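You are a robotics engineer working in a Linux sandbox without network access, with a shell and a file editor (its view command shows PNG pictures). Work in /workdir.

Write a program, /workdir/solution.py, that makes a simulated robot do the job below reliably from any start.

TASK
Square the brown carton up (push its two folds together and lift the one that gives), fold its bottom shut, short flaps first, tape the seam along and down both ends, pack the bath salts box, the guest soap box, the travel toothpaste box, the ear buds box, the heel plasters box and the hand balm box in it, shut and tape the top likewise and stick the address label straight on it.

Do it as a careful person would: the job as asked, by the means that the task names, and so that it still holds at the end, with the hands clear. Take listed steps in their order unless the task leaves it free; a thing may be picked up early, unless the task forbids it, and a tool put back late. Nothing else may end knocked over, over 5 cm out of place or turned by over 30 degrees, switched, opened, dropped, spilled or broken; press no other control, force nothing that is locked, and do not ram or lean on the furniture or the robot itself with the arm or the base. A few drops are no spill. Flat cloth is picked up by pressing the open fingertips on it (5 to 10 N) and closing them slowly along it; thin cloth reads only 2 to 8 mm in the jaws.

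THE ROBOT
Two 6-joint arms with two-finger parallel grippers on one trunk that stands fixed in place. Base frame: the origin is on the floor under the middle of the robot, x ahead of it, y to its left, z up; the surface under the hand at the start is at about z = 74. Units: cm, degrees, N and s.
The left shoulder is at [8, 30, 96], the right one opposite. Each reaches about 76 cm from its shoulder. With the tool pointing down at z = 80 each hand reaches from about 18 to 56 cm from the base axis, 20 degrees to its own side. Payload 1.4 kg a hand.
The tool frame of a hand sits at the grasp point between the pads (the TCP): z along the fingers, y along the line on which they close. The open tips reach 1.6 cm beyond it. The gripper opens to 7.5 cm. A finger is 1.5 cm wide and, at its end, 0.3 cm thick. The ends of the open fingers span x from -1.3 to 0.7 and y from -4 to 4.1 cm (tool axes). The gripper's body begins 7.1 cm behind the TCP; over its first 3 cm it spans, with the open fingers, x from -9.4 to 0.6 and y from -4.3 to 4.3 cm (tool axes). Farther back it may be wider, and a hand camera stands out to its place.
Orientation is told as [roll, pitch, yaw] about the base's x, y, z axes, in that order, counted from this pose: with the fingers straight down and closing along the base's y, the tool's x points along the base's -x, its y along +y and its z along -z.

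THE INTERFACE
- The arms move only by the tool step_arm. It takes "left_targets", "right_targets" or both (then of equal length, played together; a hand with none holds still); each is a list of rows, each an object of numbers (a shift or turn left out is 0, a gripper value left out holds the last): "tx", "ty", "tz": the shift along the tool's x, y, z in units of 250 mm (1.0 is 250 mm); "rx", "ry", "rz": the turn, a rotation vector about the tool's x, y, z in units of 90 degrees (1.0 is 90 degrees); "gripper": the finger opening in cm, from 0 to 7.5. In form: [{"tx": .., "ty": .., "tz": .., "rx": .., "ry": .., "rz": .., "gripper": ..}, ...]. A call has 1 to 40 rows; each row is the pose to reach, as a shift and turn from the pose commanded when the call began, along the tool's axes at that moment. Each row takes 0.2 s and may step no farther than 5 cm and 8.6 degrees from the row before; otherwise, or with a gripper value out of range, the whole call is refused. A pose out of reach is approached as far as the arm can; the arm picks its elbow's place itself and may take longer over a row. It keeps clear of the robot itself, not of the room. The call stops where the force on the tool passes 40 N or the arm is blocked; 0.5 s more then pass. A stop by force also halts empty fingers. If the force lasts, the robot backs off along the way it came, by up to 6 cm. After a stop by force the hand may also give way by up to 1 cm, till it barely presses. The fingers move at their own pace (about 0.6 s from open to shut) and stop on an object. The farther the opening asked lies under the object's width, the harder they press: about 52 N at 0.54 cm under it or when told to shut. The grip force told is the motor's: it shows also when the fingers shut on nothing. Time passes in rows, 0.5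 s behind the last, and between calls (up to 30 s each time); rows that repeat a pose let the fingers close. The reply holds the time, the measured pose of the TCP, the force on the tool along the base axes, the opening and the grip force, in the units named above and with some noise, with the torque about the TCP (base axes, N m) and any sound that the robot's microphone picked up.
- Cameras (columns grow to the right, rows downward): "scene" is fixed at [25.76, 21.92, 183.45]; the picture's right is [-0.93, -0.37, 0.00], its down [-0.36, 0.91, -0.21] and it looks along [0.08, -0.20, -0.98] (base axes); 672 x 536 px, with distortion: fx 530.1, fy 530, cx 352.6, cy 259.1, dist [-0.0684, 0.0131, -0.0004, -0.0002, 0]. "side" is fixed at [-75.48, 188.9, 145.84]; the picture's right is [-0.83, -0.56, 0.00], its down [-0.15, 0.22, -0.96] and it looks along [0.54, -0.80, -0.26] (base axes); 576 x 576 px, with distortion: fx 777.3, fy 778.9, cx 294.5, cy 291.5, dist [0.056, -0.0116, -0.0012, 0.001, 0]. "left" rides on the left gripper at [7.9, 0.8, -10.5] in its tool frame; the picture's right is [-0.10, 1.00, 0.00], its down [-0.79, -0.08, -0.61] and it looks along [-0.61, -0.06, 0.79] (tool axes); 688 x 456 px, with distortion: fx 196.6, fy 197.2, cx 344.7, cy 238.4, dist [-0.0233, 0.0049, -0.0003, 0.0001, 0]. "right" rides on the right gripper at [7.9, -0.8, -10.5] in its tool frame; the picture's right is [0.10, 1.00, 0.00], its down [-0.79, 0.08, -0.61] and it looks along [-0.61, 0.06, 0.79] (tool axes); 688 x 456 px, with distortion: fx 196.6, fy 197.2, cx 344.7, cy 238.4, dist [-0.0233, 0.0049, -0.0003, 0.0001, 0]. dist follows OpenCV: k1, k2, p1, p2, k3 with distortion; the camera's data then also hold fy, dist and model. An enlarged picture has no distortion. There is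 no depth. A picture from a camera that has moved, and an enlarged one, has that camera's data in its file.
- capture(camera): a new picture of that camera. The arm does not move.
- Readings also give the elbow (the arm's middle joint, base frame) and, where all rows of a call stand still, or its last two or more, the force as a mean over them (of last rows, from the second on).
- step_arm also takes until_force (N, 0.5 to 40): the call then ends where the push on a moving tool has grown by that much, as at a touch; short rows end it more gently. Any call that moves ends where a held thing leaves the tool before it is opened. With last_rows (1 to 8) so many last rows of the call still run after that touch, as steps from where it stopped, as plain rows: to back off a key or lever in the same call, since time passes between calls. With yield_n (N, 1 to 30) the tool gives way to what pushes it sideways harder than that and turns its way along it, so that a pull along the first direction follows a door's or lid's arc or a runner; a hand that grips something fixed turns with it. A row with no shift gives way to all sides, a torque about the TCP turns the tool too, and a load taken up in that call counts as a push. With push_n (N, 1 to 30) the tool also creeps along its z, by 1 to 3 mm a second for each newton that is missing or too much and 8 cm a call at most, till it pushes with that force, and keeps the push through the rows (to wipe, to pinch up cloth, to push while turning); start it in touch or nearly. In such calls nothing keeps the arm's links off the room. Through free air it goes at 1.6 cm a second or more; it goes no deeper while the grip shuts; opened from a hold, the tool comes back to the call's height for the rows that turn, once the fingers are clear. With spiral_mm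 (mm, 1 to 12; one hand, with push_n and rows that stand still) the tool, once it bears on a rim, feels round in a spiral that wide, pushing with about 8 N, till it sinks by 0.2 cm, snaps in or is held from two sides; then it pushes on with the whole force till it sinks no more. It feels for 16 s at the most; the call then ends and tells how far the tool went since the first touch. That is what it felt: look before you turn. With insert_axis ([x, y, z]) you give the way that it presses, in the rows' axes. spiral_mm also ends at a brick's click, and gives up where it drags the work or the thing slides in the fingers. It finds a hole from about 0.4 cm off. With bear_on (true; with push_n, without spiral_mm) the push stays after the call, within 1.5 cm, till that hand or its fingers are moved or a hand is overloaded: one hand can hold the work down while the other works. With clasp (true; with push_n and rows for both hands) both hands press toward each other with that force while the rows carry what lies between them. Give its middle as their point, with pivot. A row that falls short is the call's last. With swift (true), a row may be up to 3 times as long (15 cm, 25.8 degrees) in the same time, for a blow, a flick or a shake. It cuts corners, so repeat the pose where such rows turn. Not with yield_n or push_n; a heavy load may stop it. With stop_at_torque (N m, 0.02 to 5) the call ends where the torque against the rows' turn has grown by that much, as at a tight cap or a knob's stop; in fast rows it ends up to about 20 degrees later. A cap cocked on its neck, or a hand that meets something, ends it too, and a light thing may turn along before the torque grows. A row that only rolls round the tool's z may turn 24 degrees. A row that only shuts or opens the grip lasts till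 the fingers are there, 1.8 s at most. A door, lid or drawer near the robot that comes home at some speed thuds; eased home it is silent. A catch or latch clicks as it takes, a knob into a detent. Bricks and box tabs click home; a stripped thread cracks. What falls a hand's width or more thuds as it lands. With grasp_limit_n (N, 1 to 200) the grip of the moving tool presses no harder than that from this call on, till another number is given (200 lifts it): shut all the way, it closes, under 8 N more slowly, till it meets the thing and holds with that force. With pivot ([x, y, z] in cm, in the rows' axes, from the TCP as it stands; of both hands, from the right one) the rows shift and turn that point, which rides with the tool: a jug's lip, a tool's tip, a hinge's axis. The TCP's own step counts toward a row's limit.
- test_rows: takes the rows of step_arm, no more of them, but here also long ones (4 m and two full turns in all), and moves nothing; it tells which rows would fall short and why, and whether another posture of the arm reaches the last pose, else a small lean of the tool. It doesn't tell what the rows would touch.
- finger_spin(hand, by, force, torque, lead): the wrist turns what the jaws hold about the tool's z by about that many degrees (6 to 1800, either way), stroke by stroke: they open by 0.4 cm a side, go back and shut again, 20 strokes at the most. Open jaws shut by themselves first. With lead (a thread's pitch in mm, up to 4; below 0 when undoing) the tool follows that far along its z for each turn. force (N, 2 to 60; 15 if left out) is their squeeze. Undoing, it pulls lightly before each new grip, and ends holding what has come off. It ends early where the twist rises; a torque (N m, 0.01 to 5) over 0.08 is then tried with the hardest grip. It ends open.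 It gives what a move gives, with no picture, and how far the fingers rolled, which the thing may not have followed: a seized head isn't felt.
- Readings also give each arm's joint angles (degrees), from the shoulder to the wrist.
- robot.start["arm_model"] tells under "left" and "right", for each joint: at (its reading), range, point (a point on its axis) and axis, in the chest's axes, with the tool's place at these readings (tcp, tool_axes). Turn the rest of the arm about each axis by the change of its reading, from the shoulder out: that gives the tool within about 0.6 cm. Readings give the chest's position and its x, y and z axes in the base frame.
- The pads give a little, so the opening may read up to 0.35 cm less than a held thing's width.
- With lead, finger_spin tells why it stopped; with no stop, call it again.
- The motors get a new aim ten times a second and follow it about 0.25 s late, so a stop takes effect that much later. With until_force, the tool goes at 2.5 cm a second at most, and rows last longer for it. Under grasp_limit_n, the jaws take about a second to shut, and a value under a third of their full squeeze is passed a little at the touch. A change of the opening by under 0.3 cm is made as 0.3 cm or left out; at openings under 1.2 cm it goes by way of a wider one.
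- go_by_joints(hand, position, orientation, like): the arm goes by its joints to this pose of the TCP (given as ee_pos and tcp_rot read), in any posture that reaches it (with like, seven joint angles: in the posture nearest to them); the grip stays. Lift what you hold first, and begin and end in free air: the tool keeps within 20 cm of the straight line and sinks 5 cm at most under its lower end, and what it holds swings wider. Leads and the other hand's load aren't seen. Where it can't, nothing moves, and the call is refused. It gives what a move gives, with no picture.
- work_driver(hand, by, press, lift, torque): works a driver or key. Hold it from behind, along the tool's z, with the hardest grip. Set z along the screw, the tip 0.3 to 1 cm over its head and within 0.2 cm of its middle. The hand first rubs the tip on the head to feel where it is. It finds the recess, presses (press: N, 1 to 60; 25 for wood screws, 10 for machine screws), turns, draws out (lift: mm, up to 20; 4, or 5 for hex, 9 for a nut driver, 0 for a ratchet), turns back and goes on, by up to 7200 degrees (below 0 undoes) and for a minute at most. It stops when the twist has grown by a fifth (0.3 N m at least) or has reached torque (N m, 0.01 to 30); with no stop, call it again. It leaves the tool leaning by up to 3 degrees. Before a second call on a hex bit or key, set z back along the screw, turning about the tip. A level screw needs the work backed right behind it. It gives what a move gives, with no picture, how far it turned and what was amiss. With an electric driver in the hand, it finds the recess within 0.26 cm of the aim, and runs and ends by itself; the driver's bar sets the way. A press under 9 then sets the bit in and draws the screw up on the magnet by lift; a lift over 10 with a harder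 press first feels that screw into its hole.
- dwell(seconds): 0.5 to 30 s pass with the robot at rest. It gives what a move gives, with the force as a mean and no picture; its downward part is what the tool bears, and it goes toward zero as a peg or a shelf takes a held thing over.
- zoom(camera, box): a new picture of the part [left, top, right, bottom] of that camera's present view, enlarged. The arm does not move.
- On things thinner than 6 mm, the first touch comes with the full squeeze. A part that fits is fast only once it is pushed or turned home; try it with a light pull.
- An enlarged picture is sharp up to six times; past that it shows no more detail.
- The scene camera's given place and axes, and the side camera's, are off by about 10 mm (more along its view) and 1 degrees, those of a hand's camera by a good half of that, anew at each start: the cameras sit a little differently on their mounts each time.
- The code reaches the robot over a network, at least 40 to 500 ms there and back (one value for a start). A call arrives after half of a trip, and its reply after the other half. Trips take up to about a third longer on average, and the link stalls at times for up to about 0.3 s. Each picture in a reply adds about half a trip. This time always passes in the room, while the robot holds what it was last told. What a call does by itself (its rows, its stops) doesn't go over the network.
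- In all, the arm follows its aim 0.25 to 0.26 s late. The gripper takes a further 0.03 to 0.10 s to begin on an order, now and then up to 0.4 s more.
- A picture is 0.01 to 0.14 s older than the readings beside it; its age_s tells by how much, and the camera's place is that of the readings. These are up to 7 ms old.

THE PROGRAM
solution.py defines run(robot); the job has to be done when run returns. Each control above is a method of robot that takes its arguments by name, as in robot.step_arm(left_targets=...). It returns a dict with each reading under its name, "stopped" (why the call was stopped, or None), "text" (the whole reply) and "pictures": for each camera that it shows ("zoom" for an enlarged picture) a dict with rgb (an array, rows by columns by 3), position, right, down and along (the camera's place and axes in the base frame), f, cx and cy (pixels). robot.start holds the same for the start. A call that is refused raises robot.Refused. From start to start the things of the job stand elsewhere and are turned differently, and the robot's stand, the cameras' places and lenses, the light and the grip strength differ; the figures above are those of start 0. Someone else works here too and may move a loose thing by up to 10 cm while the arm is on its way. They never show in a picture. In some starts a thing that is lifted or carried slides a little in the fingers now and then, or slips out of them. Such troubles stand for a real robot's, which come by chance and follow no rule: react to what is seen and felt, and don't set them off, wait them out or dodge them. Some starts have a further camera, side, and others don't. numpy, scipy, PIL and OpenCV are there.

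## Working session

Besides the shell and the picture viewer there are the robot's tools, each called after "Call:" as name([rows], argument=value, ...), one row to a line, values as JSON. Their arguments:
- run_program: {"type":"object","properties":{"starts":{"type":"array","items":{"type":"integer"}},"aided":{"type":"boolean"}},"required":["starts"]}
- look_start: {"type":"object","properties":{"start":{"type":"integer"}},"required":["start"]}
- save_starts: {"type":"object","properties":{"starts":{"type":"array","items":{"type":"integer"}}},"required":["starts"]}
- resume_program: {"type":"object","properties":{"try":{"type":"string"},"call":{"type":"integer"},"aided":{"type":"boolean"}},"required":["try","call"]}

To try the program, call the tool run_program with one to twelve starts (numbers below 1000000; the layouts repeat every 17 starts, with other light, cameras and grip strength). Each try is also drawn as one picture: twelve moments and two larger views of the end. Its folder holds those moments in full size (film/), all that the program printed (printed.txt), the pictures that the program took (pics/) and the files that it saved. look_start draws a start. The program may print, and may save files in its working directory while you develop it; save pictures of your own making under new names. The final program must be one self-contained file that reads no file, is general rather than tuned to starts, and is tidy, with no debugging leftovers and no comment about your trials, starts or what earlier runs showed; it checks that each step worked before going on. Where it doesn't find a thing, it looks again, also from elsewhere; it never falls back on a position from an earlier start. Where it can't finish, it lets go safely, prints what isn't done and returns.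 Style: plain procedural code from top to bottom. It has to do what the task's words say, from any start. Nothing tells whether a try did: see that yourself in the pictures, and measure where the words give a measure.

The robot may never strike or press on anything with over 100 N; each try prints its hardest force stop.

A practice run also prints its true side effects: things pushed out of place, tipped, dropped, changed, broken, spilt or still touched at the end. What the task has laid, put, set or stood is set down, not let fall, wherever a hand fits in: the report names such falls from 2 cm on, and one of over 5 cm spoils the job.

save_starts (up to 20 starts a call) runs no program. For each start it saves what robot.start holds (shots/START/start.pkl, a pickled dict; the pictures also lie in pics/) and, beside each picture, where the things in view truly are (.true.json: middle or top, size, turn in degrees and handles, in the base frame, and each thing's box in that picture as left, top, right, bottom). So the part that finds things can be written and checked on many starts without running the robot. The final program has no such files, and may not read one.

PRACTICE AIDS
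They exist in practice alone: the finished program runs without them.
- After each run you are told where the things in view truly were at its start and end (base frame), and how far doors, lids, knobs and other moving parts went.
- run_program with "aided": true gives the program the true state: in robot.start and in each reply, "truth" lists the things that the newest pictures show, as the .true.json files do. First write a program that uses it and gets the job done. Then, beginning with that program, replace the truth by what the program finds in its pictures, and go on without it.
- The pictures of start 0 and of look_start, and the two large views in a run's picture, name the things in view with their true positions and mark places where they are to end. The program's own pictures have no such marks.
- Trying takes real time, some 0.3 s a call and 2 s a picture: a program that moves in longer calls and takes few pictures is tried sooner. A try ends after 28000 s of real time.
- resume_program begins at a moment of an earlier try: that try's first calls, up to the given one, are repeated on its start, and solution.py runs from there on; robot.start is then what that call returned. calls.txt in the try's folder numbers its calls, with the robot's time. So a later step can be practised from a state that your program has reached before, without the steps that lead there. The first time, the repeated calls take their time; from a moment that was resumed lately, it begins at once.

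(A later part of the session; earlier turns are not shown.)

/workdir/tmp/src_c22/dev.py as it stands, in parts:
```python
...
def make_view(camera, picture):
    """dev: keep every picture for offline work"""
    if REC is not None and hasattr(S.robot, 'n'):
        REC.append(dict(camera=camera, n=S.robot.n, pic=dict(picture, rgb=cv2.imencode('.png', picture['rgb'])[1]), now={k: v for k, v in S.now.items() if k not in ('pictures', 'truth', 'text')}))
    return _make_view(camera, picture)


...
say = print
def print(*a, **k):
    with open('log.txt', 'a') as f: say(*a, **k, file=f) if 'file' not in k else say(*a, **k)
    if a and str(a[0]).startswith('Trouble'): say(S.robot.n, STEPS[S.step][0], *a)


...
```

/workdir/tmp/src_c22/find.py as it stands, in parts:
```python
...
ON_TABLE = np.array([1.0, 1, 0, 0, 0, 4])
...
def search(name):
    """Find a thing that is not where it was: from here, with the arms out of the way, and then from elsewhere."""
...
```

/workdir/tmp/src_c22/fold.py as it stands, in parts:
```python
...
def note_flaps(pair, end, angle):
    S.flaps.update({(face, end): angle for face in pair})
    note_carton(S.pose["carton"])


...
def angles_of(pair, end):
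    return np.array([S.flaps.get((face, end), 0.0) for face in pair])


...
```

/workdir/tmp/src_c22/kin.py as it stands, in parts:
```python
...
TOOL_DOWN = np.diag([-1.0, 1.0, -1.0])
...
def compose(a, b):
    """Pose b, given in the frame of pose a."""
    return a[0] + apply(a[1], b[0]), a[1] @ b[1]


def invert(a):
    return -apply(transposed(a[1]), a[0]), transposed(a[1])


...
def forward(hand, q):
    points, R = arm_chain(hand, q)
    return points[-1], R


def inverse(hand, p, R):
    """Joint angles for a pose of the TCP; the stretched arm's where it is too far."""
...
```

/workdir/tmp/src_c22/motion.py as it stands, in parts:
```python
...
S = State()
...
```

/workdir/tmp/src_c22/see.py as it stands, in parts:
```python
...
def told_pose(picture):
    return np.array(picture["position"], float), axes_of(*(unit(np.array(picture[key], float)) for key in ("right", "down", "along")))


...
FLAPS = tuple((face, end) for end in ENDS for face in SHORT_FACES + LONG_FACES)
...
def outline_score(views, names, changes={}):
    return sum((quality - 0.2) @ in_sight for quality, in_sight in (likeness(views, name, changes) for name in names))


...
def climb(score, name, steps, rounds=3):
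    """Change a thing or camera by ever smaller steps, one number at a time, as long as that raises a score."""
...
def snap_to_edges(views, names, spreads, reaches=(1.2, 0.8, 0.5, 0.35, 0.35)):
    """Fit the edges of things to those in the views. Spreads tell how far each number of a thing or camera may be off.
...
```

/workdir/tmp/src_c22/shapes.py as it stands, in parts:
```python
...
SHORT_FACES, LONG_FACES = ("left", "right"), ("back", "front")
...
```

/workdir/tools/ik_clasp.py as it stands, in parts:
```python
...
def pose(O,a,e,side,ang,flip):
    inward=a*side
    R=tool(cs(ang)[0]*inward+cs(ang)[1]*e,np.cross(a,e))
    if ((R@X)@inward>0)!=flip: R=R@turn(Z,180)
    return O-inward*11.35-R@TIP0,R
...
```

View /workdir/tmp/a.png

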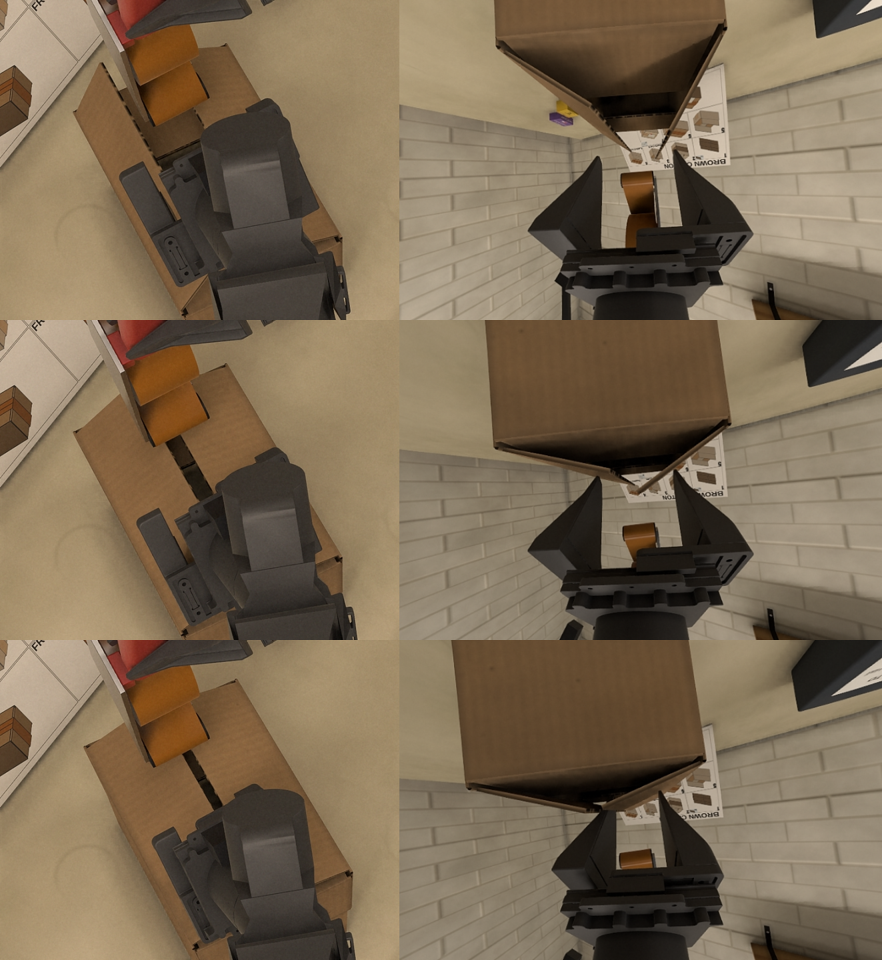

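```bash
cd /workdir && sed -n '134,332p' src/see.py; sed -n '/^def track/,/^def relocate/p' src/dev.py
```

```text
# ---------------------------------------------------------------- fitting things to pictures
# A thing is a list of parts, each a block or the cylinder within one. A change of a thing holds a shift and a turn
# in the room's axes, and for the carton also changes of its shear and of its eight flaps; a camera's adds to its flaw.

FLAPS = tuple((face, end) for end in ENDS for face in SHORT_FACES + LONG_FACES)


@functools.lru_cache(64)
def carton_shape(shear, angles):
    return [one for blocks in carton_parts(dict(zip(FLAPS, angles)), shear).values() for one in blocks]


def changed(name, change):
    """A thing's pose after a change, and the carton's shear and flaps."""
    change = np.r_[change, np.zeros(15)][:15]
    pose = S.pose[name][0] + change[:3], from_rotvec(np.radians(change[3:6])) @ S.pose[name][1]
    folds = S.shear + change[6], tuple(S.flaps.get(flap, 0.0) + more for flap, more in zip(FLAPS, change[7:]))
    return (on_table(pose, carton_shape(*folds)) if name == "carton" else pose, *folds)


def parts_of(name, changes={}):
    """Places, axes and half sizes of a thing's parts."""
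    pose, *folds = changed(name, changes.get(name, 0.0))
    places, axes, halves = map(np.array, zip(*(carton_shape(*folds) if name == "carton" else THINGS[name].parts)))
    return (*compose(pose, (places, axes)), halves)


@functools.cache
def wireframe(name):
    """The corners of a thing's parts, and points along their edges with the edge's way and its two faces' normals."""
    corners, samples = [], []
    for k, (_, _, half) in enumerate(THINGS[name].parts):
        sides = 24 if k in THINGS[name].round else 4
        normals = toward(np.arange(sides) * 360 / sides)
        ring = toward((np.arange(sides) + 0.5) * 360 / sides) / cos_sin(180 / sides)[0] * half
        corners += [(k, *(corner + z * Z)) for corner in ring for z in (-half[2], half[2])]
        edges = [(ring[i - 1] + up * half, ring[i] + up * half, normals[i], up) for i in range(sides) for up in (Z, -Z)]
        edges += [(ring[i - 1] - Z * half, ring[i - 1] + Z * half, normals[i - 1], normals[i]) for i in range(sides)]
        for a, b, first, second in edges:
            count = round(norm(b - a) / 1.0)
            samples += [(k, *(a + (b - a) * (i + 1) / (count + 1)), *unit(b - a), *first, *second) for i in range(count)]
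    corners, samples = np.array(corners), np.array(samples)
    return (corners[:, 0].astype(int), corners[:, 1:]), (samples[:, 0].astype(int), *samples[:, 1:].reshape(-1, 4, 3).swapaxes(0, 1))


def corners_of(name, changes={}):
    part, points = wireframe(name)[0]
    return point_of(pick(parts_of(name, changes), part), points)


def silhouette(view, name, corners, changes={}):
    """A coarse mask of a thing, its area with what lies outside the view, and its pixels to a cm."""
    (pixels, depth), part = project(view.coarse, view_pose(view, changes), corners), wireframe(name)[0][0]
    mask, pixels = np.zeros(view.free.shape, np.uint8), (pixels * 8).astype(np.int32)
    for k in range(part[-1] + 1) if depth.max() > 3 else ():
        cv2.fillConvexPoly(mask, cv2.convexHull(pixels[part == k]), 1, shift=3)
    return mask, cv2.contourArea(cv2.convexHull(pixels)) / 64, view.coarse[0, 0] / depth.mean()


def likeness(views, name, changes={}):
    """For each view, how well a thing's colours fill its outline and end there, and how much of the outline is in sight."""
    corners, results = corners_of(name, changes), []
    for view in views:
        mask, whole, scale = silhouette(view, name, corners, changes)
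        width = 2 * max(1, round(min(1.5 * scale, 8))) + 1
        share = share_of(view, THINGS[name].colours)
        inside, ring = share[(mask > 0) & view.free], share[(cv2.dilate(mask, np.ones((width, width), np.uint8)) > mask) & view.free]
        in_sight = min(1.0, len(inside) / (whole + 1)) * min(1.0, whole / 150)
        results.append((inside.mean() - ring.mean(), in_sight) if len(inside) and len(ring) else (0, 0))
    return np.array(results).T


def outline_score(views, names, changes={}):
    return sum((quality - 0.2) @ in_sight for quality, in_sight in (likeness(views, name, changes) for name in names))


def accept(changes):
    for name, change in changes.items():
        if name in S.flaw:
            S.flaw[name] = S.flaw[name] + change
            continue
        pose, shear, angles = changed(name, change)
        if name == "carton":
            S.shear, S.flaps = shear, dict(zip(FLAPS, angles))
        note(name, pose)


def climb(score, name, steps, rounds=3):
    """Change a thing or camera by ever smaller steps, one number at a time, as long as that raises a score."""
    change = np.zeros(len(steps))
    best = score({name: change})
    for moves in [np.diag(steps)[np.nonzero(steps)] / 2 ** k for k in range(rounds)]:
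        for _ in range(8):
            before = best
            for trial in (*moves, *-moves):
                value = score({name: change + trial})
                if value > best:
                    best, change = value, change + trial
            if best == before:
                break
    accept({name: change})
    return best


def obstructed(eye, points, blocks):
    """For each point and block, whether the block lies in the way from the eye to the point."""
    places, axes, halves = blocks
    start = apply(transposed(axes), eye - places)
    way = np.einsum("nj,mjk->nmk", points - eye, axes)
    way[abs(way) < 1e-9] = 1e-9
    ends = (np.array([-1, 1])[:, None, None, None] * (halves + 0.06) - start) / way
    enter, leave = ends.min(0).max(-1), ends.max(0).min(-1)
    return (enter < leave) & (enter < 1) & (leave > 0)


def edge_points(name, changes={}):
    part, points = wireframe(name)[1][:2]
    return point_of(pick(parts_of(name, changes), part), points)


def edge_profiles(view, name, changes, reach, others):
    """For the points in sight on the outlines of a thing's parts: their numbers, the places across the edge that are
    looked at, the change of colour at each, the edge's normal and the pixels to a cm."""
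    pose, parts = view_pose(view, changes), parts_of(name, changes)
    part, points, *directions = wireframe(name)[1]
    points = point_of(pick(parts, part), points)
    way, first, second = (apply(parts[1][part], direction) for direction in directions)
    sight = points - pose[0]
    pixels, depth = project(view.lens, pose, points)
    size = np.array(view.rgb.shape[1::-1])
    faces = np.sum([(normal * sight).sum(1) < 0 for normal in (first, second)], 0)
    shown = (faces == 1) | (faces == 2) & (name in BOX_SIZES)
    k = np.nonzero(shown & (depth > 4) & (abs(pixels - size / 2) < size / 2 - 4).all(1))[0]
    column, row = (pixels[k] / size * view.free.shape[::-1]).astype(int).T
    k = k[view.free[row, column]]
    hidden = obstructed(pose[0], points[k], [np.concatenate(pair) for pair in zip(parts, others)])
    hidden[np.arange(len(k)), part[k]] = False
    k = k[~hidden.any(1)]
    along = unit(project(view.lens, pose, points[k] + 0.05 * way[k])[0] - pixels[k] + 1e-9)
    normal, scale = along[:, ::-1] * (-1, 1), view.lens[0, 0] / depth[k]
    line = pixels[k, None] + (np.maximum(reach * scale, 3.0)[:, None] * np.linspace(-1, 1, 25))[..., None] * normal[:, None]
    strip = line + np.array([-0.25, 0, 0.25])[:, None, None, None] * (scale[:, None] * along)[:, None]
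    colours = sum(sample(view.rgb, places) for places in strip) if len(k) else np.ones((0, 25, 3))
    slope = ndimage.gaussian_filter1d(colours / colours.mean(1, keepdims=True), 1.2, axis=1, order=1, mode="nearest")
    return k, line, norm(hues(slope) * (6.0, 4.5, 1.5)), normal, scale


def others_than(name):
    """The blocks that may hide a thing."""
    return [np.array(part) for part in zip(*room(*CARTON_PARTS if name == "carton" else [name])[1:])]


def edge_matches(view, name, changes, reach, others):
    """Where the picture has an edge near each point in sight: its number, the edge's place and normal, and its pixels to a cm."""
    k, line, contrast, normal, scale = edge_profiles(view, name, changes, reach, others)
    peaks = (contrast >= np.roll(contrast, 1, 1)) & (contrast >= np.roll(contrast, -1, 1)) & (contrast > 0.03)
    best = (peaks * contrast / (contrast + 0.15) * (1 - 0.7 * np.linspace(-1, 1, 25) ** 2))[:, 1:-1].argmax(1) + 1
    rows = np.arange(len(k))
    before, at, after = (contrast[rows, best + i] for i in (-1, 0, 1))
    finer = np.clip(0.5 * (before - after) / np.minimum(before - 2 * at + after, -1e-9), -0.5, 0.5)
    found = line[rows, best] + finer[:, None] * (line[:, 1] - line[:, 0])
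    return (*pick((k, found, normal, scale), peaks[rows, best]), len(k))


def snap_to_edges(views, names, spreads, reaches=(1.2, 0.8, 0.5, 0.35, 0.35)):
    """Fit the edges of things to those in the views. Spreads tell how far each number of a thing or camera may be off.

    Gives for each thing and camera the share of the edges in sight that were found in their places."""
    changes = {name: np.zeros(len(spread)) for name, spread in spreads.items()}
    unknowns = [(name, k) for name, spread in spreads.items() for k in np.nonzero(spread)[0]]
    others = {name: others_than(name) for name in names}

    def misses(changes):
        points = {name: edge_points(name, changes) for name in names}
        poses = [view_pose(view, changes) for view in views]
        return np.concatenate([((project(views[i].lens, poses[i], points[name][k])[0] - found) * normal).sum(1) / scale
                               for (i, name), (k, found, normal, scale, _) in matches.items()])

    for reach in reaches:
        matches = {(i, name): edge_matches(view, name, changes, reach, others[name]) for i, view in enumerate(views) for name in names}
        errors = np.concatenate([np.hypot(EDGE_ERROR, PIXEL_ERROR / match[3]) for match in matches.values()])
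        miss = misses(changes)
        nudged = [{**changes, name: changes[name] + 0.01 * (np.arange(len(changes[name])) == k)} for name, k in unknowns]
        slopes = np.array([misses(one) - miss for one in nudged]).T / 0.01
        firmness = np.array([spreads[name][k] ** -2.0 for name, k in unknowns])
        pull = firmness * [changes[name][k] + (S.flaw[name][k] if name in S.flaw else 0) for name, k in unknowns]
        step = np.zeros(len(unknowns))
        for _ in range(4):
            weights = 1 / (errors ** 2 * (1 + ((miss + slopes @ step) / np.maximum(reach / 4, errors / 2.5)) ** 2))
            step = -np.linalg.solve(slopes.T * weights @ slopes + np.diag(firmness), slopes.T * weights @ miss + pull)
        for (name, k), more in zip(unknowns, step):
            changes[name][k] += more
    fine = np.split(abs(misses(changes)) < 1.2 * errors, np.cumsum([len(match[0]) for match in matches.values()]))
    counts = {key: np.array([0, 10]) for key in (*names, *S.flaw)}
    for ((i, name), match), some in zip(matches.items(), fine):
        for key in (name, views[i].camera):
            counts[key] += some.sum(), match[-1]
    accept(changes)
    return {key: good / in_sight for key, (good, in_sight) in counts.items()}
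def track(*flaps, **k):
    if not hasattr(S.robot, 'union'): return _track(*flaps, **k)
    S.robot.union = {}; REC.clear(); prior = state_copy(); result = None
    try:
        result = _track(*flaps, **k)
    except Trouble:
        if 'carton' not in CHEAT: raise
    finally:
        true = carton_truth(S.robot.union)
        dump('track', prior=prior, flaps=flaps)
    if true:
        (O, R), th, fa = true
        print(f"{S.robot.n} TRACK true {O.round(1)} hd {heading_of(R[:, 0]):.0f} up {R[2].round(2)} th {th:.0f} {flap_text(S.robot.union)} | prior {carton_error(true, prior['pose'].get('carton'), prior['shear'], prior['flaps'])} | seen {carton_error(true)} {result and np.round(result, 2)}")
        if 'carton' in CHEAT:
            S.flaps.update(fa); note_carton((O, R), th)
    else:
        print(S.robot.n, 'TRACK no truth', result, fl())
    return result


def relocate(name):
```

```bash
cd /workdir && sed -n '/^def track/,/^def relocate/p;/^def stayed/,/^def [a-z_]*(/p' src/find.py | head -90; sed -n '/^def shoot/,/^def [a-z_]*(/p;/^def view_of/,/^def [a-z_]*(/p' src/see.py | head -40; sed -n '/^def slide_carton/,/^def [a-z_]*(/p' src/turn.py
```

```text
def stayed(name):
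    """Look at a thing that a hand has come near to; gives the small move of it that was seen."""
    before, goals = S.pose[name], {hand: aimed(hand) for hand in HANDS}
    moved_by = relocate(name)
    require(norm(S.pose[name][0] - before[0]) < 1.2 and angle_between(S.pose[name][1], before[1]) < 8, f"the {name} has moved")
    for hand, goal in goals.items():
        if norm(aimed(hand)[0] - goal[0]) > 0.5:
            go(hand, goal)
    return moved_by


def seen_from(hand, name):
def track(*flaps):
    """Look anew at the carton: its place, its shear and the angles of these flaps.

    If it is not as expected, search for it and look again, with the arms ever farther out of the way."""
    expected, fits = carton_state(), []
    for retreat, hands in ((park, ()), (stand_by, HANDS), (park, HANDS)):
        retreat(*hands)
        fits.append(fit_carton(flaps))
        if fits[-1][0] < 0.6:
            views = [view for camera in S.wide for view in shoot(camera)]
            fits += [fit_carton(flaps) for state in (expected, S.seen) if find_carton(views, state)]
        fit, state = max(fits, key=lambda one: one[0])
        suppose(state if fit > 0.45 else expected)
        if fit > 0.55:
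            break
    require(fit > 0.45, "the carton is not to be made out")
    S.seen = state
    return fit


def take_up(hand, name, grip, balls):
    forget(name)
    S.held[hand], S.grip[hand], S.carried[hand] = name, grip, moved(balls, invert(grip))


def empty_hand(hand):
    for table in (S.grip, S.carried, S.load):
        table.pop(hand, None)
    return S.held.pop(hand)


def let_go(hand, pose, opening):
    """Open the fingers from the thing that they have set down at this pose."""
    note(empty_hand(hand), pose)
    fingers(**{hand: opening}, grasp_limit_n=200)


def look_in_hand(hand, sway=4.0):
    """Measure how a thing sits in the hand: nearly as it was taken, turned by about so many degrees, or slid far in the fingers."""
    def outline(pose):
        S.pose[name] = pose
        return outline_score(views, [name])

    def fitted(pose):
        S.pose[name] = pose
        return snap_to_edges(views, [name], {name: np.repeat((0.6, sway), 3)})[name], quality_of(views, name), S.pose[name]

    name, before = S.held[hand], S.grip[hand]
    require(gap(hand) > 1.2, f"the {name} has slipped out")
    expected = S.pose[name] = compose(where(hand), invert(before))
    views = views_of(name)
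    x, z, angle = grid(np.linspace(-3, 3, 5), (-1, 0, 1.5, 3), range(-90, 91, 10))
    slid = zip(*compose(compose(where(hand), (TIP + vec(x, 0, z) - turn(Y, angle) @ TIP, turn(Y, angle))), invert(before)))
    near, far = fitted(expected), max(map(fitted, sorted(slid, key=outline)[-6:]), key=lambda one: one[0] + one[1] / 2)
    fit, _, pose = far if far[1] > near[1] + 0.35 else near
    dbg('in hand fit', 100 * np.array([*near[:2], *far[:2]]))
    if fit > 0.5:
        S.grip[hand] = compose(invert(pose), where(hand))
        S.carried[hand] = moved(moved(S.carried[hand], before), invert(S.grip[hand]))
    del S.pose[name]
    S.blocks.pop(name, None)
def shoot(camera, around=None):
    """A list with the camera's view, enlarged round some points if these are given; empty if they lie outside it."""
    if around is None:
        return [make_view(camera, S.robot.capture(camera=camera)["pictures"][camera])]
    q = None if camera == "scene" else inverse(camera, *read_pose(camera))
    pixels, depth = project(lens_of(S.wide[camera]), camera_pose(camera, q), around)
    size = np.array(S.wide[camera]["rgb"].shape[1::-1])
    middle, half = (pixels.min(0) + pixels.max(0)) / 2, np.maximum(np.ptp(pixels, axis=0) / 2, size / 12)
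    low, high = np.clip([middle - half, middle + half], 0, size).astype(int)
    if (high - low).min() < 30 or depth.max() < 5:
        return []
    return [make_view(camera, S.robot.zoom(camera=camera, box=[*map(int, low), *map(int, high)])["pictures"]["zoom"])]


def sample(image, pixels):
def slide_carton(end, target):
    """Pinch a long flap and slide the standing carton to a pose."""
    for _ in range(3):
        if norm(target[0] - S.pose["carton"][0]) < 1.5 and angle_between(target[1], S.pose["carton"][1]) < 3.5:
            return
        poses = [between(S.pose["carton"], target, t)[:2] for t in np.linspace(0, 1, 5)]
        plans = [(*best_grip(hand, face, end, poses), hand) for hand in HANDS for face in LONG_FACES]
        least, grip, hand = max(plans, key=lambda plan: plan[0])
        dbg('slide', hand, least, desc(hand, compose(poses[0], grip)), desc(hand, compose(poses[-1], grip)))
        reach_in(hand, compose(poses[0], grip), 4.0)
        fingers(5, **{hand: 0})
        carry(hand, grip, poses[1:] + [target])
        leave_flap(hand)
        stand_by(hand)
        track()


def spot_pose(spot, end):
```

```bash
cd /workdir && sed -n '/^def fit_carton/,/^def [a-z_]*(/p;/^def views_of/,/^def [a-z_]*(/p' src/find.py | head -50; sed -n '1,75p' src/turn.py
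```

```text
def views_of(name):
    """Enlarged views of a thing from all the cameras that face it."""
    return [view for camera in S.wide for view in shoot(camera, surroundings(name))]


def viewpoint(hand, points, normal):
def fit_carton(flaps):
    """How well the carton fits new views of it, and its state."""
    views = views_of("carton")
    climb(lambda changes: outline_score(views, ["carton"], changes), "carton", np.r_[1.5 * ON_TABLE, 6.0])
    snap_to_edges(views, ["carton"], {"carton": np.r_[2 * ON_TABLE, 8.0, np.zeros(8)]}, (1.2, 0.8, 0.5))
    for flap in flaps:
        swing_flap(views, flap)
    spread = np.r_[2 * ON_TABLE, 8.0, [5.0 * (flap in flaps) for flap in FLAPS]]
    return snap_to_edges(views, ["carton"], {"carton": spread}, (0.5, 0.35, 0.35))["carton"], carton_state()


def find_carton(views, state):


# ---------------------------------------------------------------- moving and turning the carton

def carton_blocks(*without):
    return [one for name, blocks in carton_parts(S.flaps, S.shear).items() if name not in without for one in blocks]


def carton_margin(poses):
    """How far the carton keeps from all else at these poses."""
    points = point_of(invert(S.pose["carton"]), edge_points("carton")[::3])
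    balls = np.c_[points, np.zeros(len(points))]
    return min(clearance(moved(balls, pose), room(*CARTON_PARTS)[1:]) for pose in poses)


def tumble(start, angle, place, heading):
    """The carton's poses as it is turned about its long axis, just over the table, while it goes to a place and heading."""
    spin = wrap(heading - heading_of(start[1][:, 0]), 180)
    return [shifted(on_table((start[0] + t * (place - start[0]), turn(Z, t * spin) @ start[1] @ turn(X, t * angle)), carton_blocks()),
                    0.2 * (0 < t < 1) * Z) for t in np.linspace(0, 1, 7)]


def flap_grips(face, end, alongs=(-4, 0, 4)):
    return compose(flap_frame(face, end, S.flaps.get((face, end), 0.0), S.shear), pinches(1.5, alongs))


def best_grip(hand, face, end, poses):
    """The margin and the pose, in the carton's frame, of the pinch of a flap that leaves most room through all these poses."""
    grips = flap_grips(face, end)
    margins = [margin(hand, compose(pose, grips), hand_balls(4.0), room(*CARTON_PARTS)) for pose in poses]
    rest_of_it = blocks_at(S.pose["carton"], carton_blocks((face, end)))
    margins.append(2 * clearance(moved(hand_balls(4.0, -0.5), compose(poses[0], grips)), rest_of_it))
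    margins += [slack(hand, backed_off(compose(pose, grips))) / 6 for pose in (poses[0], poses[-1])]
    least = np.minimum.reduce(margins)
    k = np.argmax(np.minimum(least, 2.5) + 0.05 * np.mean(margins, 0))
    return least[k], pick(grips, k)


def reach_in(hand, pose, opening, back=4.5):
    """Bring the open fingers round a flap, after a last look at the carton."""
    fingers(**{hand: opening})
    go(hand, backed_off(pose, back))
    pose = compose(stayed("carton"), pose)
    move(**{hand: [pose]}, step=1.0)
    return pose


def pinched(*hands):
    require(all(0.1 < gap(hand) < 0.6 for hand in hands), "the fingers missed the flap")


def carry(hand, grip, poses):
    """Lead the pinched carton through its poses."""
    pinched(hand)
    move(**{hand: [compose(pose, grip) for pose in poses]}, step=1.2, swing=4.0, hold=2)
    dbg(fl('carried'))
    note_carton(poses[-1])


def leave_flap(hand):
    fingers(**{hand: 3.0})
    move(**{hand: [backed_off(aimed(hand))]}, step=1.5)


def plan_raise(end, place, heading):
    """The margin, the grip and the poses with which the left hand stands the lying carton up with this end on top.

    Where the hand cannot lie level it meets the upper flap askew, which bends a little."""
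    start, face = S.pose["carton"], max(LONG_FACES, key=lambda face: outward(face)[2])
    way = np.sign((start[1] @ turn(X, 90.0))[2, 2]) * ENDS[end]
    poses, plans = tumble(start, 90 * way, place, heading), []
    line = point_of(compose(start, flap_frame(face, end, 0, S.shear)), (FLAP - 1.5) * Y)
    for tilt in (0, 20):
        askew = turn(start[1][:, 0], way * tilt)
        path = [(line + askew @ (start[0] - line), askew @ start[1])] + poses[1 + tilt // 15:]
```

```bash
cd /workdir && cat tools/pics.py | head -20; ls runs/129_start212/pics | grep png | tail -62 | tr '\n' ' '; tail -42 runs/129_start212/calls.txt | awk '{printf "%s:%s ", $1, substr($4,1,4)}'
```

```text
"""pics.py run first last: pictures taken between two calls (by time order)"""
exec(open('/workdir/tools/sv.py').read())
d,a,b=sys.argv[1],int(sys.argv[2]),int(sys.argv[3])
calls=[l.split() for l in open(d+'/calls.txt') if l[0].isdigit()]
shots=[int(c[0]) for c in calls if c[3] in ('capture','zoom')]
fs=sorted([f for f in glob.glob(d+'/pics/*.png') if not os.path.basename(f).startswith('000')],key=lambda f:int(os.path.basename(f).split('_')[0]))
ims=[]
for n,f in zip(shots,fs):
    if a<=n<=b:
        i=np.array(Image.open(f).convert('RGB')); i=cv2.resize(i,(int(sys.argv[5]) if len(sys.argv)>5 else 470,)*1+(int((int(sys.argv[5]) if len(sys.argv)>5 else 470)*i.shape[0]/i.shape[1]),)); cv2.putText(i,str(n),(5,22),0,0.7,(255,0,0),2); ims.append(i)
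say(len(shots),len(fs))
sheet(ims,int(sys.argv[4]) if len(sys.argv)>4 else 4)
689_zoom.png 692_zoom.png 701_zoom.png 702_zoom.png 703_zoom.png 704_scene.png 705_left.png 706_right.png 707_scene.png 708_zoom.png 709_zoom.png 710_zoom.png 713_zoom.png 722_zoom.png 723_zoom.png 724_zoom.png 727_zoom.png 732_zoom.png 733_zoom.png 742_zoom.png 743_zoom.png 744_zoom.png 745_scene.png 746_zoom.png 747_zoom.png 748_zoom.png 751_zoom.png 756_zoom.png 757_zoom.png 766_zoom.png 767_zoom.png 768_zoom.png 769_scene.png 770_zoom.png 771_zoom.png 772_zoom.png 775_zoom.png 780_zoom.png 781_zoom.png 790_zoom.png 791_zoom.png 792_zoom.png 793_scene.png 794_zoom.png 795_zoom.png 796_zoom.png 799_zoom.png 804_zoom.png 805_zoom.png 814_zoom.png 815_zoom.png 816_zoom.png 817_scene.png 818_zoom.png 819_zoom.png 823_zoom.png 824_zoom.png 836_zoom.png 837_zoom.png 838_scene.png 839_left.png 840_right.png 746:zoom 747:step 748:step 749:step 750:step 751:zoom 752:zoom 753:dwel 754:step 755:step 756:step 757:step 758:step 759:step 760:step 761:zoom 762:zoom 763:zoom 764:capt 765:zoom 766:zoom 767:step 768:step 769:step 770:zoom 771:zoom 772:step 773:step 774:step 775:step 776:step 777:step 778:step 779:step 780:step 781:step 782:go_b 783:zoom 784:zoom 785:capt 786:capt 787:capt 
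```

```bash
cd /workdir && python3 - <<'EOF'
from PIL import Image
d='runs/129_start212/pics/'
fs=['703_zoom','727_zoom','732_zoom','733_zoom','751_zoom','757_zoom','781_zoom','805_zoom']
out=Image.new('RGB',(4*300,2*240))
for i,f in enumerate(fs):
    im=Image.open(d+f+'.png').convert('RGB'); im.thumbnail((300,240)); out.paste(im,((i%4)*300,(i//4)*240))
out.save('tmp/a.png')
EOF
grep -h "^[0-9]* slid\|in hand fit" runs/124_*/log.txt | grep -B1 slid | cut -c1-100 | head -20; grep -h "pack guest" runs/124_*/log.txt | cut -c1-150 | head -12
```

```text
147 slid th=2.0  [46.8, 2.1, 74.2] -88.0 0
174 slid th=9.9  [46.7, 3.7, 74.2] -89.0 0
272 slide left 9.0 (hd -65 lean 54 q [20. 32. 21.]) (hd -26 lean 54 q [ 10.  -7. -10.])
346 in hand fit [77.3 42.7 77.3 42.7]
441 slide left 6.1 (hd -24 lean 48 q [  4. -10. -14.]) (hd -65 lean 48 q [16. 21. 14.])
--
625 in hand fit [67.6 75.5 67.6 75.3]
625 slid [-0.4 -0.1 -1. ] 0.9 -0.3
--
668 in hand fit [64.1 58.3 78.5 76.4]
668 slid [ 0.7 -0.1 -0.5] 2.7 -0.6
731 slide left 9.7 (hd -66 lean 54 q [ 6. 24. 13.]) (hd -26 lean 54 q [ -6.  -7. -10.])
747 slide left 9.9 (hd -28 lean 48 q [  6.  -6. -11.]) (hd -26 lean 48 q [  5.  -6. -11.])
763 slide left 9.9 (hd -28 lean 48 q [  6.  -5. -10.]) (hd -26 lean 48 q [  5.  -6. -11.])
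840 in hand fit [77.9 42.5 79.1 42.7]
171 slid th=2.0  [47.7, 0.5, 74.2] -93.0 0
215 slid th=7.0  [47.7, 2.8, 74.2] -94.0 0
312 slide left 8.9 (hd -66 lean 54 q [20. 32. 27.]) (hd -26 lean 54 q [10. -8. -7.])
387 in hand fit [80.  61.8 80.  61.8]
197 slid th=2.0  [47.9, 2.9, 74.2] -88.0 0
554 pack guest soap box 1.0 0.0 [-1.   0.   1.4] (hd -0 lean 30 q [28. 22. 43.]) (hd -74 lean 31 q [47. 29. 77.])
603 pack guest soap box 1.0 -0.2 [-1.   0.   1.4] (hd 20 lean 30 q [19. 13. 27.]) (hd -70 lean 30 q [45. 29. 84.])
577 pack guest soap box 1.0 -0.0 [-1.   0.   1.4] (hd 39 lean 30 q [11.  3. 11.]) (hd -75 lean 31 q [46. 29. 86.])
733 pack guest soap box 1.0 -0.0 [-1.   0.   1.4] (hd 0 lean 30 q [29. 22. 51.]) (hd -75 lean 31 q [48. 30. 86.])
573 pack guest soap box 1.0 -0.2 [-1.1  0.   1.3] (hd 0 lean 36 q [17. 28. 52.]) (hd -72 lean 36 q [43. 35. 89.])
609 pack guest soap box 1.0 -0.2 [-1.   0.   1.4] (hd 1 lean 30 q [25. 22. 51.]) (hd -69 lean 30 q [40. 29. 85.])
621 pack guest soap box 1.0 0.1 [-1.   0.   1.4] (hd 0 lean 30 q [27. 22. 50.]) (hd -75 lean 31 q [46. 29. 86.])
557 pack guest soap box 1.0 0.1 [-1.1  0.   1.3] (hd 0 lean 36 q [16. 26. 50.]) (hd -74 lean 36 q [44. 34. 88.])
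610 pack guest soap box 1.0 -0.2 [-1.1  0.   1.3] (hd 20 lean 36 q [ 3. 19. 29.]) (hd -73 lean 36 q [44. 36. 89.])
612 pack guest soap box 1.0 0.1 [-1.1  0.   1.3] (hd 0 lean 36 q [17. 29. 50.]) (hd -75 lean 36 q [44. 36. 88.])
610 pack guest soap box 1.0 0.1 [-1.   0.   1.4] (hd 0 lean 30 q [28. 23. 46.]) (hd -74 lean 31 q [47. 30. 82.])
```

View /workdir/tmp/a.png

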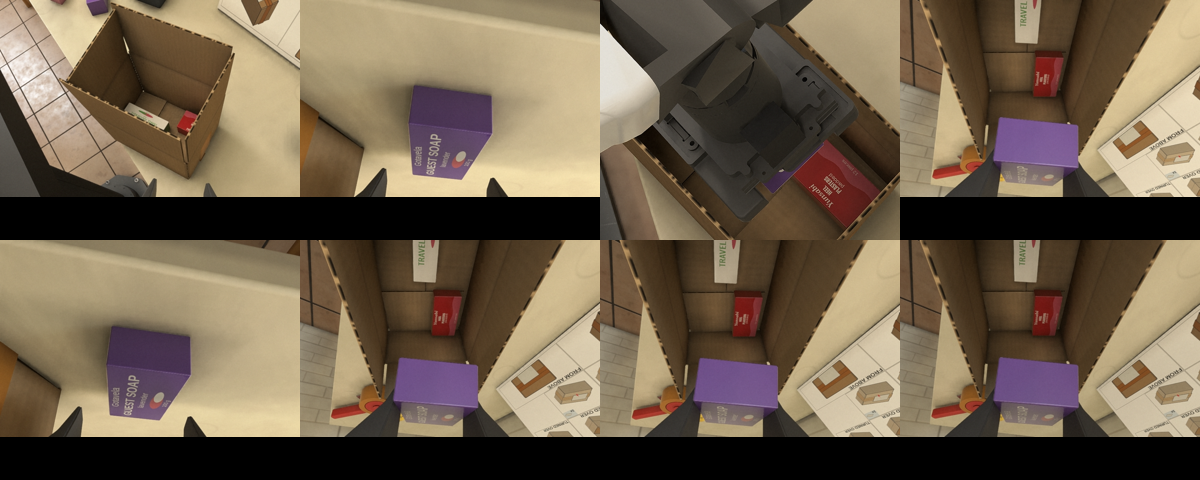

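```bash
cd /workdir && cat tools/lib.py | head -40; sed -n '/^def make_view/,/^def shoot/p' src/see.py; sed -n '/^def swing_flap/,/^def [a-z_]*(/p;/^def seen_from/,/^def [a-z_]*(/p' src/find.py; ls runs/130_start213/pics | grep -c . ; ls runs/130_start213/pics | grep "left" | tail -14 | tr '\n' ' '; grep -n "^ON_TABLE" src/*.py
```

```text
import os
os.chdir('/workdir')
_src=''.join(open(f'src/{p}.py').read() for p in open('src/ORDER').read().split())+open('src/dev.py').read()
exec(compile(_src,'lib','exec'))
S.flaw={h:np.zeros(18) for h in HANDS}; S.goal,S.load,S.carried,S.pose,S.blocks,S.flaps,S.held,S.grip=({} for _ in range(8))

def sheet(ims,cols,h=400,out='/workdir/tmp/a.png'):
    from PIL import Image
    ims=[np.clip(i,0,255).astype(np.uint8) for i in ims]
    ims=[cv2.resize(i,(int(i.shape[1]*h/i.shape[0]),h),interpolation=cv2.INTER_AREA) for i in ims]
    w=max(i.shape[1] for i in ims); ims=[np.pad(i,((0,0),(0,w-i.shape[1]),(0,0))) for i in ims]
    ims+=[ims[0]*0]*(-len(ims)%cols)
    Image.fromarray(np.vstack([np.hstack(ims[k:k+cols]) for k in range(0,len(ims),cols)])).save(out)
def make_view(camera, picture):
    """A picture made ready for fitting: its edges, and coarse maps of its colours and of what the arms leave free."""
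    rgb, lens = picture["rgb"], lens_of(picture)
    if "dist" in picture:
        rgb = cv2.undistort(rgb, lens, np.array(picture["dist"], float))
    q = None if camera == "scene" else inverse(camera, *compose(told_pose(picture), invert(S.mount[camera])))
    view = SimpleNamespace(camera=camera, q=q, placed=[None], shares={}, lens=lens)
    view.rgb = cv2.GaussianBlur(rgb.astype(np.float32), (0, 0), 0.6) + 8
    scale = COARSE / max(rgb.shape[:2])
    small = cv2.resize(np.log(view.rgb), None, fx=scale, fy=scale, interpolation=cv2.INTER_AREA)
    view.coarse = np.array([[scale, 0, scale / 2 - 0.5], [0, scale, scale / 2 - 0.5], [0, 0, 1]]) @ lens
    pose = view_pose(view)
    view.rays = rays(view.coarse, pose, vec(*np.indices(small.shape[:2])[::-1]))
    view.free = ~behind_arms(pose[0], view.rays)
    spots = pose[0] + view.rays * (TABLE - pose[0][2]) / np.minimum(view.rays[..., 2:], -0.01)
    on_table = view.free & (abs(spots[..., :2] - (48, 0)) < (14, 60)).all(-1)
    if "dist" in picture:
        S.white[camera] = table_colour(small[on_table], S.white.get(camera, S.white.get("scene")))
    entries = np.array([entry[1:] for entry in PALETTE])
    spreads = entries[:, (3, 3, 4)]
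    cost = (((hues(small - S.white[camera])[..., None, :] - entries[:, :3]) / spreads) ** 2).sum(-1) / 2 + np.log(spreads).sum(1)
    odds = np.exp(cost.min(-1, keepdims=True) - cost)
    view.colours = (odds / odds.sum(-1, keepdims=True)).astype(np.float32)
    return view


def shoot(camera, around=None):
def seen_from(hand, name):
    """The move that takes a thing to where the hand over it sees it, which also makes up for that arm's errors."""
    before, spread = S.pose[name], np.array([1.0, 1.0, 0.4, 0, 0, 4])
    views = shoot(hand, surroundings(name))
    if views:
        climb(lambda changes: outline_score(views, [name], changes), name, spread)
        fit, seen = snap_to_edges(views, [name], {name: spread})[name], S.pose[name]
        note(name, before)
        dbg('seen from', hand, fit * 100, seen[0] - before[0], angle_between(seen[1], before[1]))
        if fit > 0.6 and norm(seen[0] - before[0]) < 2.4 and angle_between(seen[1], before[1]) < 8:
            return compose(seen, invert(before))
    return stayed(name)


def swing_flap(views, flap):
def swing_flap(views, flap):
    """Set a flap to the angle at which the views show its edges best."""
    others, now = others_than("carton"), S.flaps.get(flap, 0.0)
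    own = wireframe("carton")[1][0] == 3 + CARTON_PARTS.index(flap)

    def support(angle):
        change = np.r_[np.zeros(7), [(angle - now) * (one == flap) for one in FLAPS]]
        profiles = [edge_profiles(view, "carton", {"carton": change}, 0.4, others) for view in views]
        contrast = np.concatenate([contrast[own[k], 4:-4].max(1) for k, _, contrast, _, _ in profiles])
        return (contrast / (contrast + 0.08) - 0.45).sum() - abs(angle - now) / 25

    S.flaps[flap] = max(np.r_[now, np.arange(-10.0, 101, 4)], key=support)


def fit_carton(flaps):
298
039_left.json 039_left.png 044_left.json 044_left.png 459_left.json 459_left.png 462_left.json 462_left.png 465_left.json 465_left.png 468_left.json 468_left.png 471_left.json 471_left.png src/find.py:26:ON_TABLE = np.array([1.0, 1, 0, 0, 0, 4])
```

```bash
cd /workdir && python3 -c "
import json;d=json.load(open('runs/130_start213/pics/471_left.json'));print({k:(v if not isinstance(v,list) or len(v)<6 else '..') for k,v in d.items()})" | cut -c1-500
cat > tools/hold.py <<'EOF'
exec(open('/workdir/tools/lib.py').read())
import json, glob, re
def load(d):
    n, st = pickle.load(open(d + '/ck_08.pkl', 'rb')); S.__dict__.update(st); S.quiet = 1
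def pic(f):
    j = json.load(open(f[:-4] + '.json')); j = j.get('camera', j) if isinstance(j.get('camera'), dict) else j
    p = {k: (np.array(v) if isinstance(v, list) else v) for k, v in j.items()}
    p['f'] = p.get('f', p.get('fx')); p['rgb'] = np.array(Image.open(f).convert('RGB')); return p
for s in (205, 213, 214, 132, 133, 134):
    d = f'runs/130_start{s}'
    truth = [re.search(r'FT (\S+) .*bb=(\d+) fb=(\d+)', l).groups() for l in open(d + '/log.txt') if ' FT ' in l]
    fs = sorted(glob.glob(d + '/pics/*_left.png'), key=lambda f: int(os.path.basename(f).split('_')[0]))
    nums = [int(os.path.basename(f).split('_')[0]) for f in fs]
    k = max(i for i in range(len(nums) - 4) if nums[i + 4] - nums[i] == 12)
    for f, t in list(zip(fs[k:k + 5], truth))[2:]:
        load(d)
        p = pic(f)
        q = inverse('left', *compose(told_pose(p), invert(S.mount['left'])))
        P = forward('left', q)
        S.now = dict(S.now, left_ee_pos=list(P[0]), left_tcp_rot=list(Rotation.from_matrix(P[1] @ TOOL_DOWN).as_euler('xyz', degrees=True)), left_finger_gap=7.5 if t[0] == '1.5' else 4.5)
        views = [make_view('left', p)]
        flaps = [(face, 'bottom') for face in LONG_FACES]
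        before = S.pose['carton']
        note_flaps(LONG_FACES, 'bottom', 85.0)
        climb(lambda changes: outline_score(views, ["carton"], changes), "carton", np.r_[ON_TABLE, 0, [8.0 * (fl_ in flaps) for fl_ in FLAPS]])
        a1 = angles_of(LONG_FACES, 'bottom')
        fit = snap_to_edges(views, ["carton"], {"carton": np.r_[ON_TABLE, 2.0, [10.0 * (fl_ in flaps) for fl_ in FLAPS]], 'left': np.r_[np.zeros(9), 1.5, 1.5, 1.5, np.zeros(6)]})["carton"]
        say(s, t, 'climb', a1.round(), 'snap', angles_of(LONG_FACES, 'bottom').round(), round(fit, 2), (S.pose['carton'][0] - before[0]).round(1))
EOF
export OMP_NUM_THREADS=1; python3 tools/hold.py 2>&1 | tail -24
```

```text
{'position': [33.02, 3.97, 93.81], 'right': [0.5274, 0.8366, 0.1483], 'down': [0.0157, -0.184, 0.9828], 'along': [0.8495, -0.5159, -0.1102], 'f': 196.6, 'cx': 344.7, 'cy': 238.4, 'fy': 197.2, 'dist': [-0.0233, 0.0049, -0.0003, 0.0001, 0], 'model': 'radial', 'age_s': 0.094}
Traceback (most recent call last):
  File "/workdir/tools/hold.py", line 14, in <module>
    k = max(i for i in range(len(nums) - 4) if nums[i + 4] - nums[i] == 12)
ValueError: max() iterable argument is empty
```

```bash
cd /workdir && python3 - <<'EOF'
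s=open('tools/hold.py').read()
s=s.replace("k = max(i for i in range(len(nums) - 4) if nums[i + 4] - nums[i] == 12)","k = max(i for i in range(len(nums) - 4) if nums[i + 4] - nums[i] <= 20)")
open('tools/hold.py','w').write(s)
EOF
ls runs/130_start205/pics | grep "left.png" | tr '\n' ' '; export OMP_NUM_THREADS=1; python3 tools/hold.py 2>&1 | tail -24
```

```text
000_left.png 011_left.png 017_left.png 022_left.png 026_left.png 029_left.png 034_left.png 038_left.png 043_left.png 160_left.png 443_left.png 446_left.png 449_left.png 452_left.png 456_left.png Traceback (most recent call last):
  File "/workdir/tools/hold.py", line 21, in <module>
    views = [make_view('left', p)]
             ~~~~~~~~~^^^^^^^^^^^
  File "lib", line 3153, in make_view
AttributeError: 'State' object has no attribute 'robot'
```

```bash
cd /workdir && sed -n '/^def make_view/,/^def force/p' src/dev.py | head -8; sed -i "s/S.quiet = 1/S.quiet = 1; S.robot = SimpleNamespace(n=0, truth={})/" tools/hold.py; export OMP_NUM_THREADS=1; python3 tools/hold.py 2>&1 | tail -24
```

```text
def make_view(camera, picture):
    """dev: keep every picture for offline work"""
    if REC is not None and hasattr(S.robot, 'n'):
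        REC.append(dict(camera=camera, n=S.robot.n, pic=dict(picture, rgb=cv2.imencode('.png', picture['rgb'])[1]), now={k: v for k, v in S.now.items() if k not in ('pictures', 'truth', 'text')}))
    return _make_view(camera, picture)


def force(hand):
205 ('1.5', '60', '72') climb [133.  81.] snap [130.  71.] 0.8 [-0.1  0.   0. ]
205 ('narrow', '65', '80') climb [69. 97.] snap [67. 93.] 0.7 [-0.5 -0.2  0. ]
205 ('held', '90', '90') climb [ 85. 149.] snap [ 89. 149.] 0.41 [ 2.5 -0.4  0. ]
213 ('1.5', '59', '72') climb [61. 77.] snap [59. 71.] 0.91 [-0.3 -0.   0. ]
213 ('narrow', '63', '65') climb [65. 85.] snap [61. 83.] 0.76 [-0.8  0.1  0. ]
213 ('held', '73', '72') climb [ 85. 105.] snap [ 91. 104.] 0.41 [ 4.7 -0.1  0. ]
214 ('1.5', '53', '75') climb [109.  89.] snap [108.  88.] 0.78 [-0.6  0.1  0. ]
214 ('narrow', '62', '53') climb [93. 39.] snap [98. 47.] 0.4 [ 8.1 -1.6  0. ]
214 ('held', '66', '54') climb [115.  67.] snap [111.  70.] 0.69 [-2.1 -0.5  0. ]
132 ('1.5', '65', '72') climb [65. 77.] snap [65. 72.] 0.84 [-0.3 -0.1  0. ]
132 ('narrow', '70', '81') climb [87. 77.] snap [78. 82.] 0.59 [ 0.5 -0.1  0. ]
132 ('held', '90', '90') climb [159. 151.] snap [158. 153.] 0.43 [-1.  -0.2  0. ]
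133 ('1.5', '66', '70') climb [71. 71.] snap [65. 70.] 0.9 [-0.3 -0.1  0. ]
133 ('narrow', '70', '79') climb [75. 75.] snap [69. 69.] 0.85 [-0.5 -0.7  0. ]
133 ('held', '90', '90') climb [153. 159.] snap [154. 160.] 0.53 [-1.  -0.1  0. ]
134 ('1.5', '61', '70') climb [127.  91.] snap [130. 100.] 0.7 [-0.4  0.1  0. ]
134 ('narrow', '65', '79') climb [ 67. 125.] snap [ 65. 118.] 0.81 [-0.4 -0.5  0. ]
134 ('held', '90', '90') climb [153. 161.] snap [151. 161.] 0.52 [-0.9  0.5  0. ]
```

```bash
cd /workdir && ls runs/12[567]_start106/s_* ; sed -n '/^def main/,$p' runs/127_start106/solution.py | head -30 | cut -c1-160; tail -3 runs/127_start106/printed.txt | cut -c1-200; tail -5 runs/126_start106/printed.txt | cut -c1-200
```

```text
runs/125_start106/s_t0.png
runs/125_start106/s_t1.png
runs/125_start106/s_t2.png
runs/126_start106/s_h0.png
runs/126_start106/s_h1.png
runs/126_start106/s_h2.png
runs/126_start106/s_h3.png
runs/127_start106/s_h2.png
runs/127_start106/s_h3.png
def main():
    end = 'bottom'
    look_at_flaps(LONG_FACES, end)
    faces = faces_for_hands(LONG_FACES)
    far, near = gaps_to_seam(end)
    pose, aside = straddle(), (far - near) / 2 * outward(faces["left"])
    fingers(left=7.5)
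    go("left", shifted(pose, 7 * Z + aside))
    c = S.pose['carton'][0] + 6 * Z
    move([with_tip(shifted(pose, 3.5 * Z + aside), -4 * Z), with_tip(shifted(pose, 1.5 * Z), -8 * Z)], step=0.7)
    say(fl('a'), falls_short('left').round(1), gap('left'), measure(end))
    move([with_tip(shifted(pose, 1.5 * Z), -8 * Z)], grip={'left': 4.5}, hold=2)
    say(fl('b'), falls_short('left').round(1), gap('left'), measure(end))
    snap('h2', c, 30, ('scene', 'side', 'left'))
    move([with_tip(pose, -20 * Z)], step=0.7)
    say(fl('c'), falls_short('left').round(1), gap('left'), measure(end))
    snap('h3', c, 30, ('scene', 'side', 'left'))


def run(robot):
    resume = __import__("base64").b64decode(b'gASVGjoAAAAAAABNcQF9lCiMA25vd5R9lCiMB3N0b3BwZWSUTowEdGV4dJRY4gIAAGNsb2NrOiA5MDQuOQpsZWZ0X2VlX3BvczogWzM2LjEsIDM1Lj
    dev_begin(robot, resume)
    if not resume:
        dev_cams(robot)
    try:
        main()
    except Exception:
        traceback.print_exc(file=__import__("sys").stdout)
    checkpoint("end")
a th=87.4 bb=65 fb=72 lb=90 lt=1 rb=93 [45.9, -14.3, 86.6] -26.0 90 [-0.  -0.3 -0.2] 7.49 [66.0, 74.0]
b th=87.4 bb=69 fb=81 lb=90 lt=1 rb=93 [45.6, -15.0, 86.6] -26.0 90 [-0.3 -0.7  0. ] 4.5 [82.0, 70.0]
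c th=87.4 bb=90 fb=90 lb=90 lt=1 rb=93 [45.7, -14.8, 86.6] -26.0 90 [ 0.2 -0.   0.6] 4.48 [6.0, 94.0]
{'left': 'back', 'right': 'front'} 3.466246276673634 1.8953569098198824 [0.35 0.7  0.  ] [32.74 48.5 ]
h0 th=87.4 bb=34 fb=50 lb=90 rb=93 [45.9, -14.3, 86.6] -26.0 90
h1 th=87.4 bb=45 fb=59 lb=90 lt=1 rb=93 [45.9, -14.3, 86.6] -26.0 90 [ 0.2 -0.1  0.1] 7.47
h2 th=87.4 bb=68 fb=76 lb=90 lt=1 rb=93 [45.9, -14.3, 86.6] -26.0 90 [ 0.1 -0.4  0.1] 7.47
h3 th=87.4 bb=76 fb=90 lb=90 lt=1 rb=93 [45.7, -14.7, 86.6] -26.0 90 [-0.1 -1.4  0.8] 7.49
```

```bash
cd /workdir && python3 - <<'EOF'
from PIL import Image
ims=[Image.open(f'runs/126_start106/s_h{k}.png') for k in (0,2,3)]
w,h=ims[0].size
out=Image.new('RGB',(3*420,330))
for i,im in enumerate(ims): out.paste(im.crop((w-724+150,20,w-150,350)),(i*420,0))
out.save('tmp/a.png')
EOF
```

```text
(no output)
```

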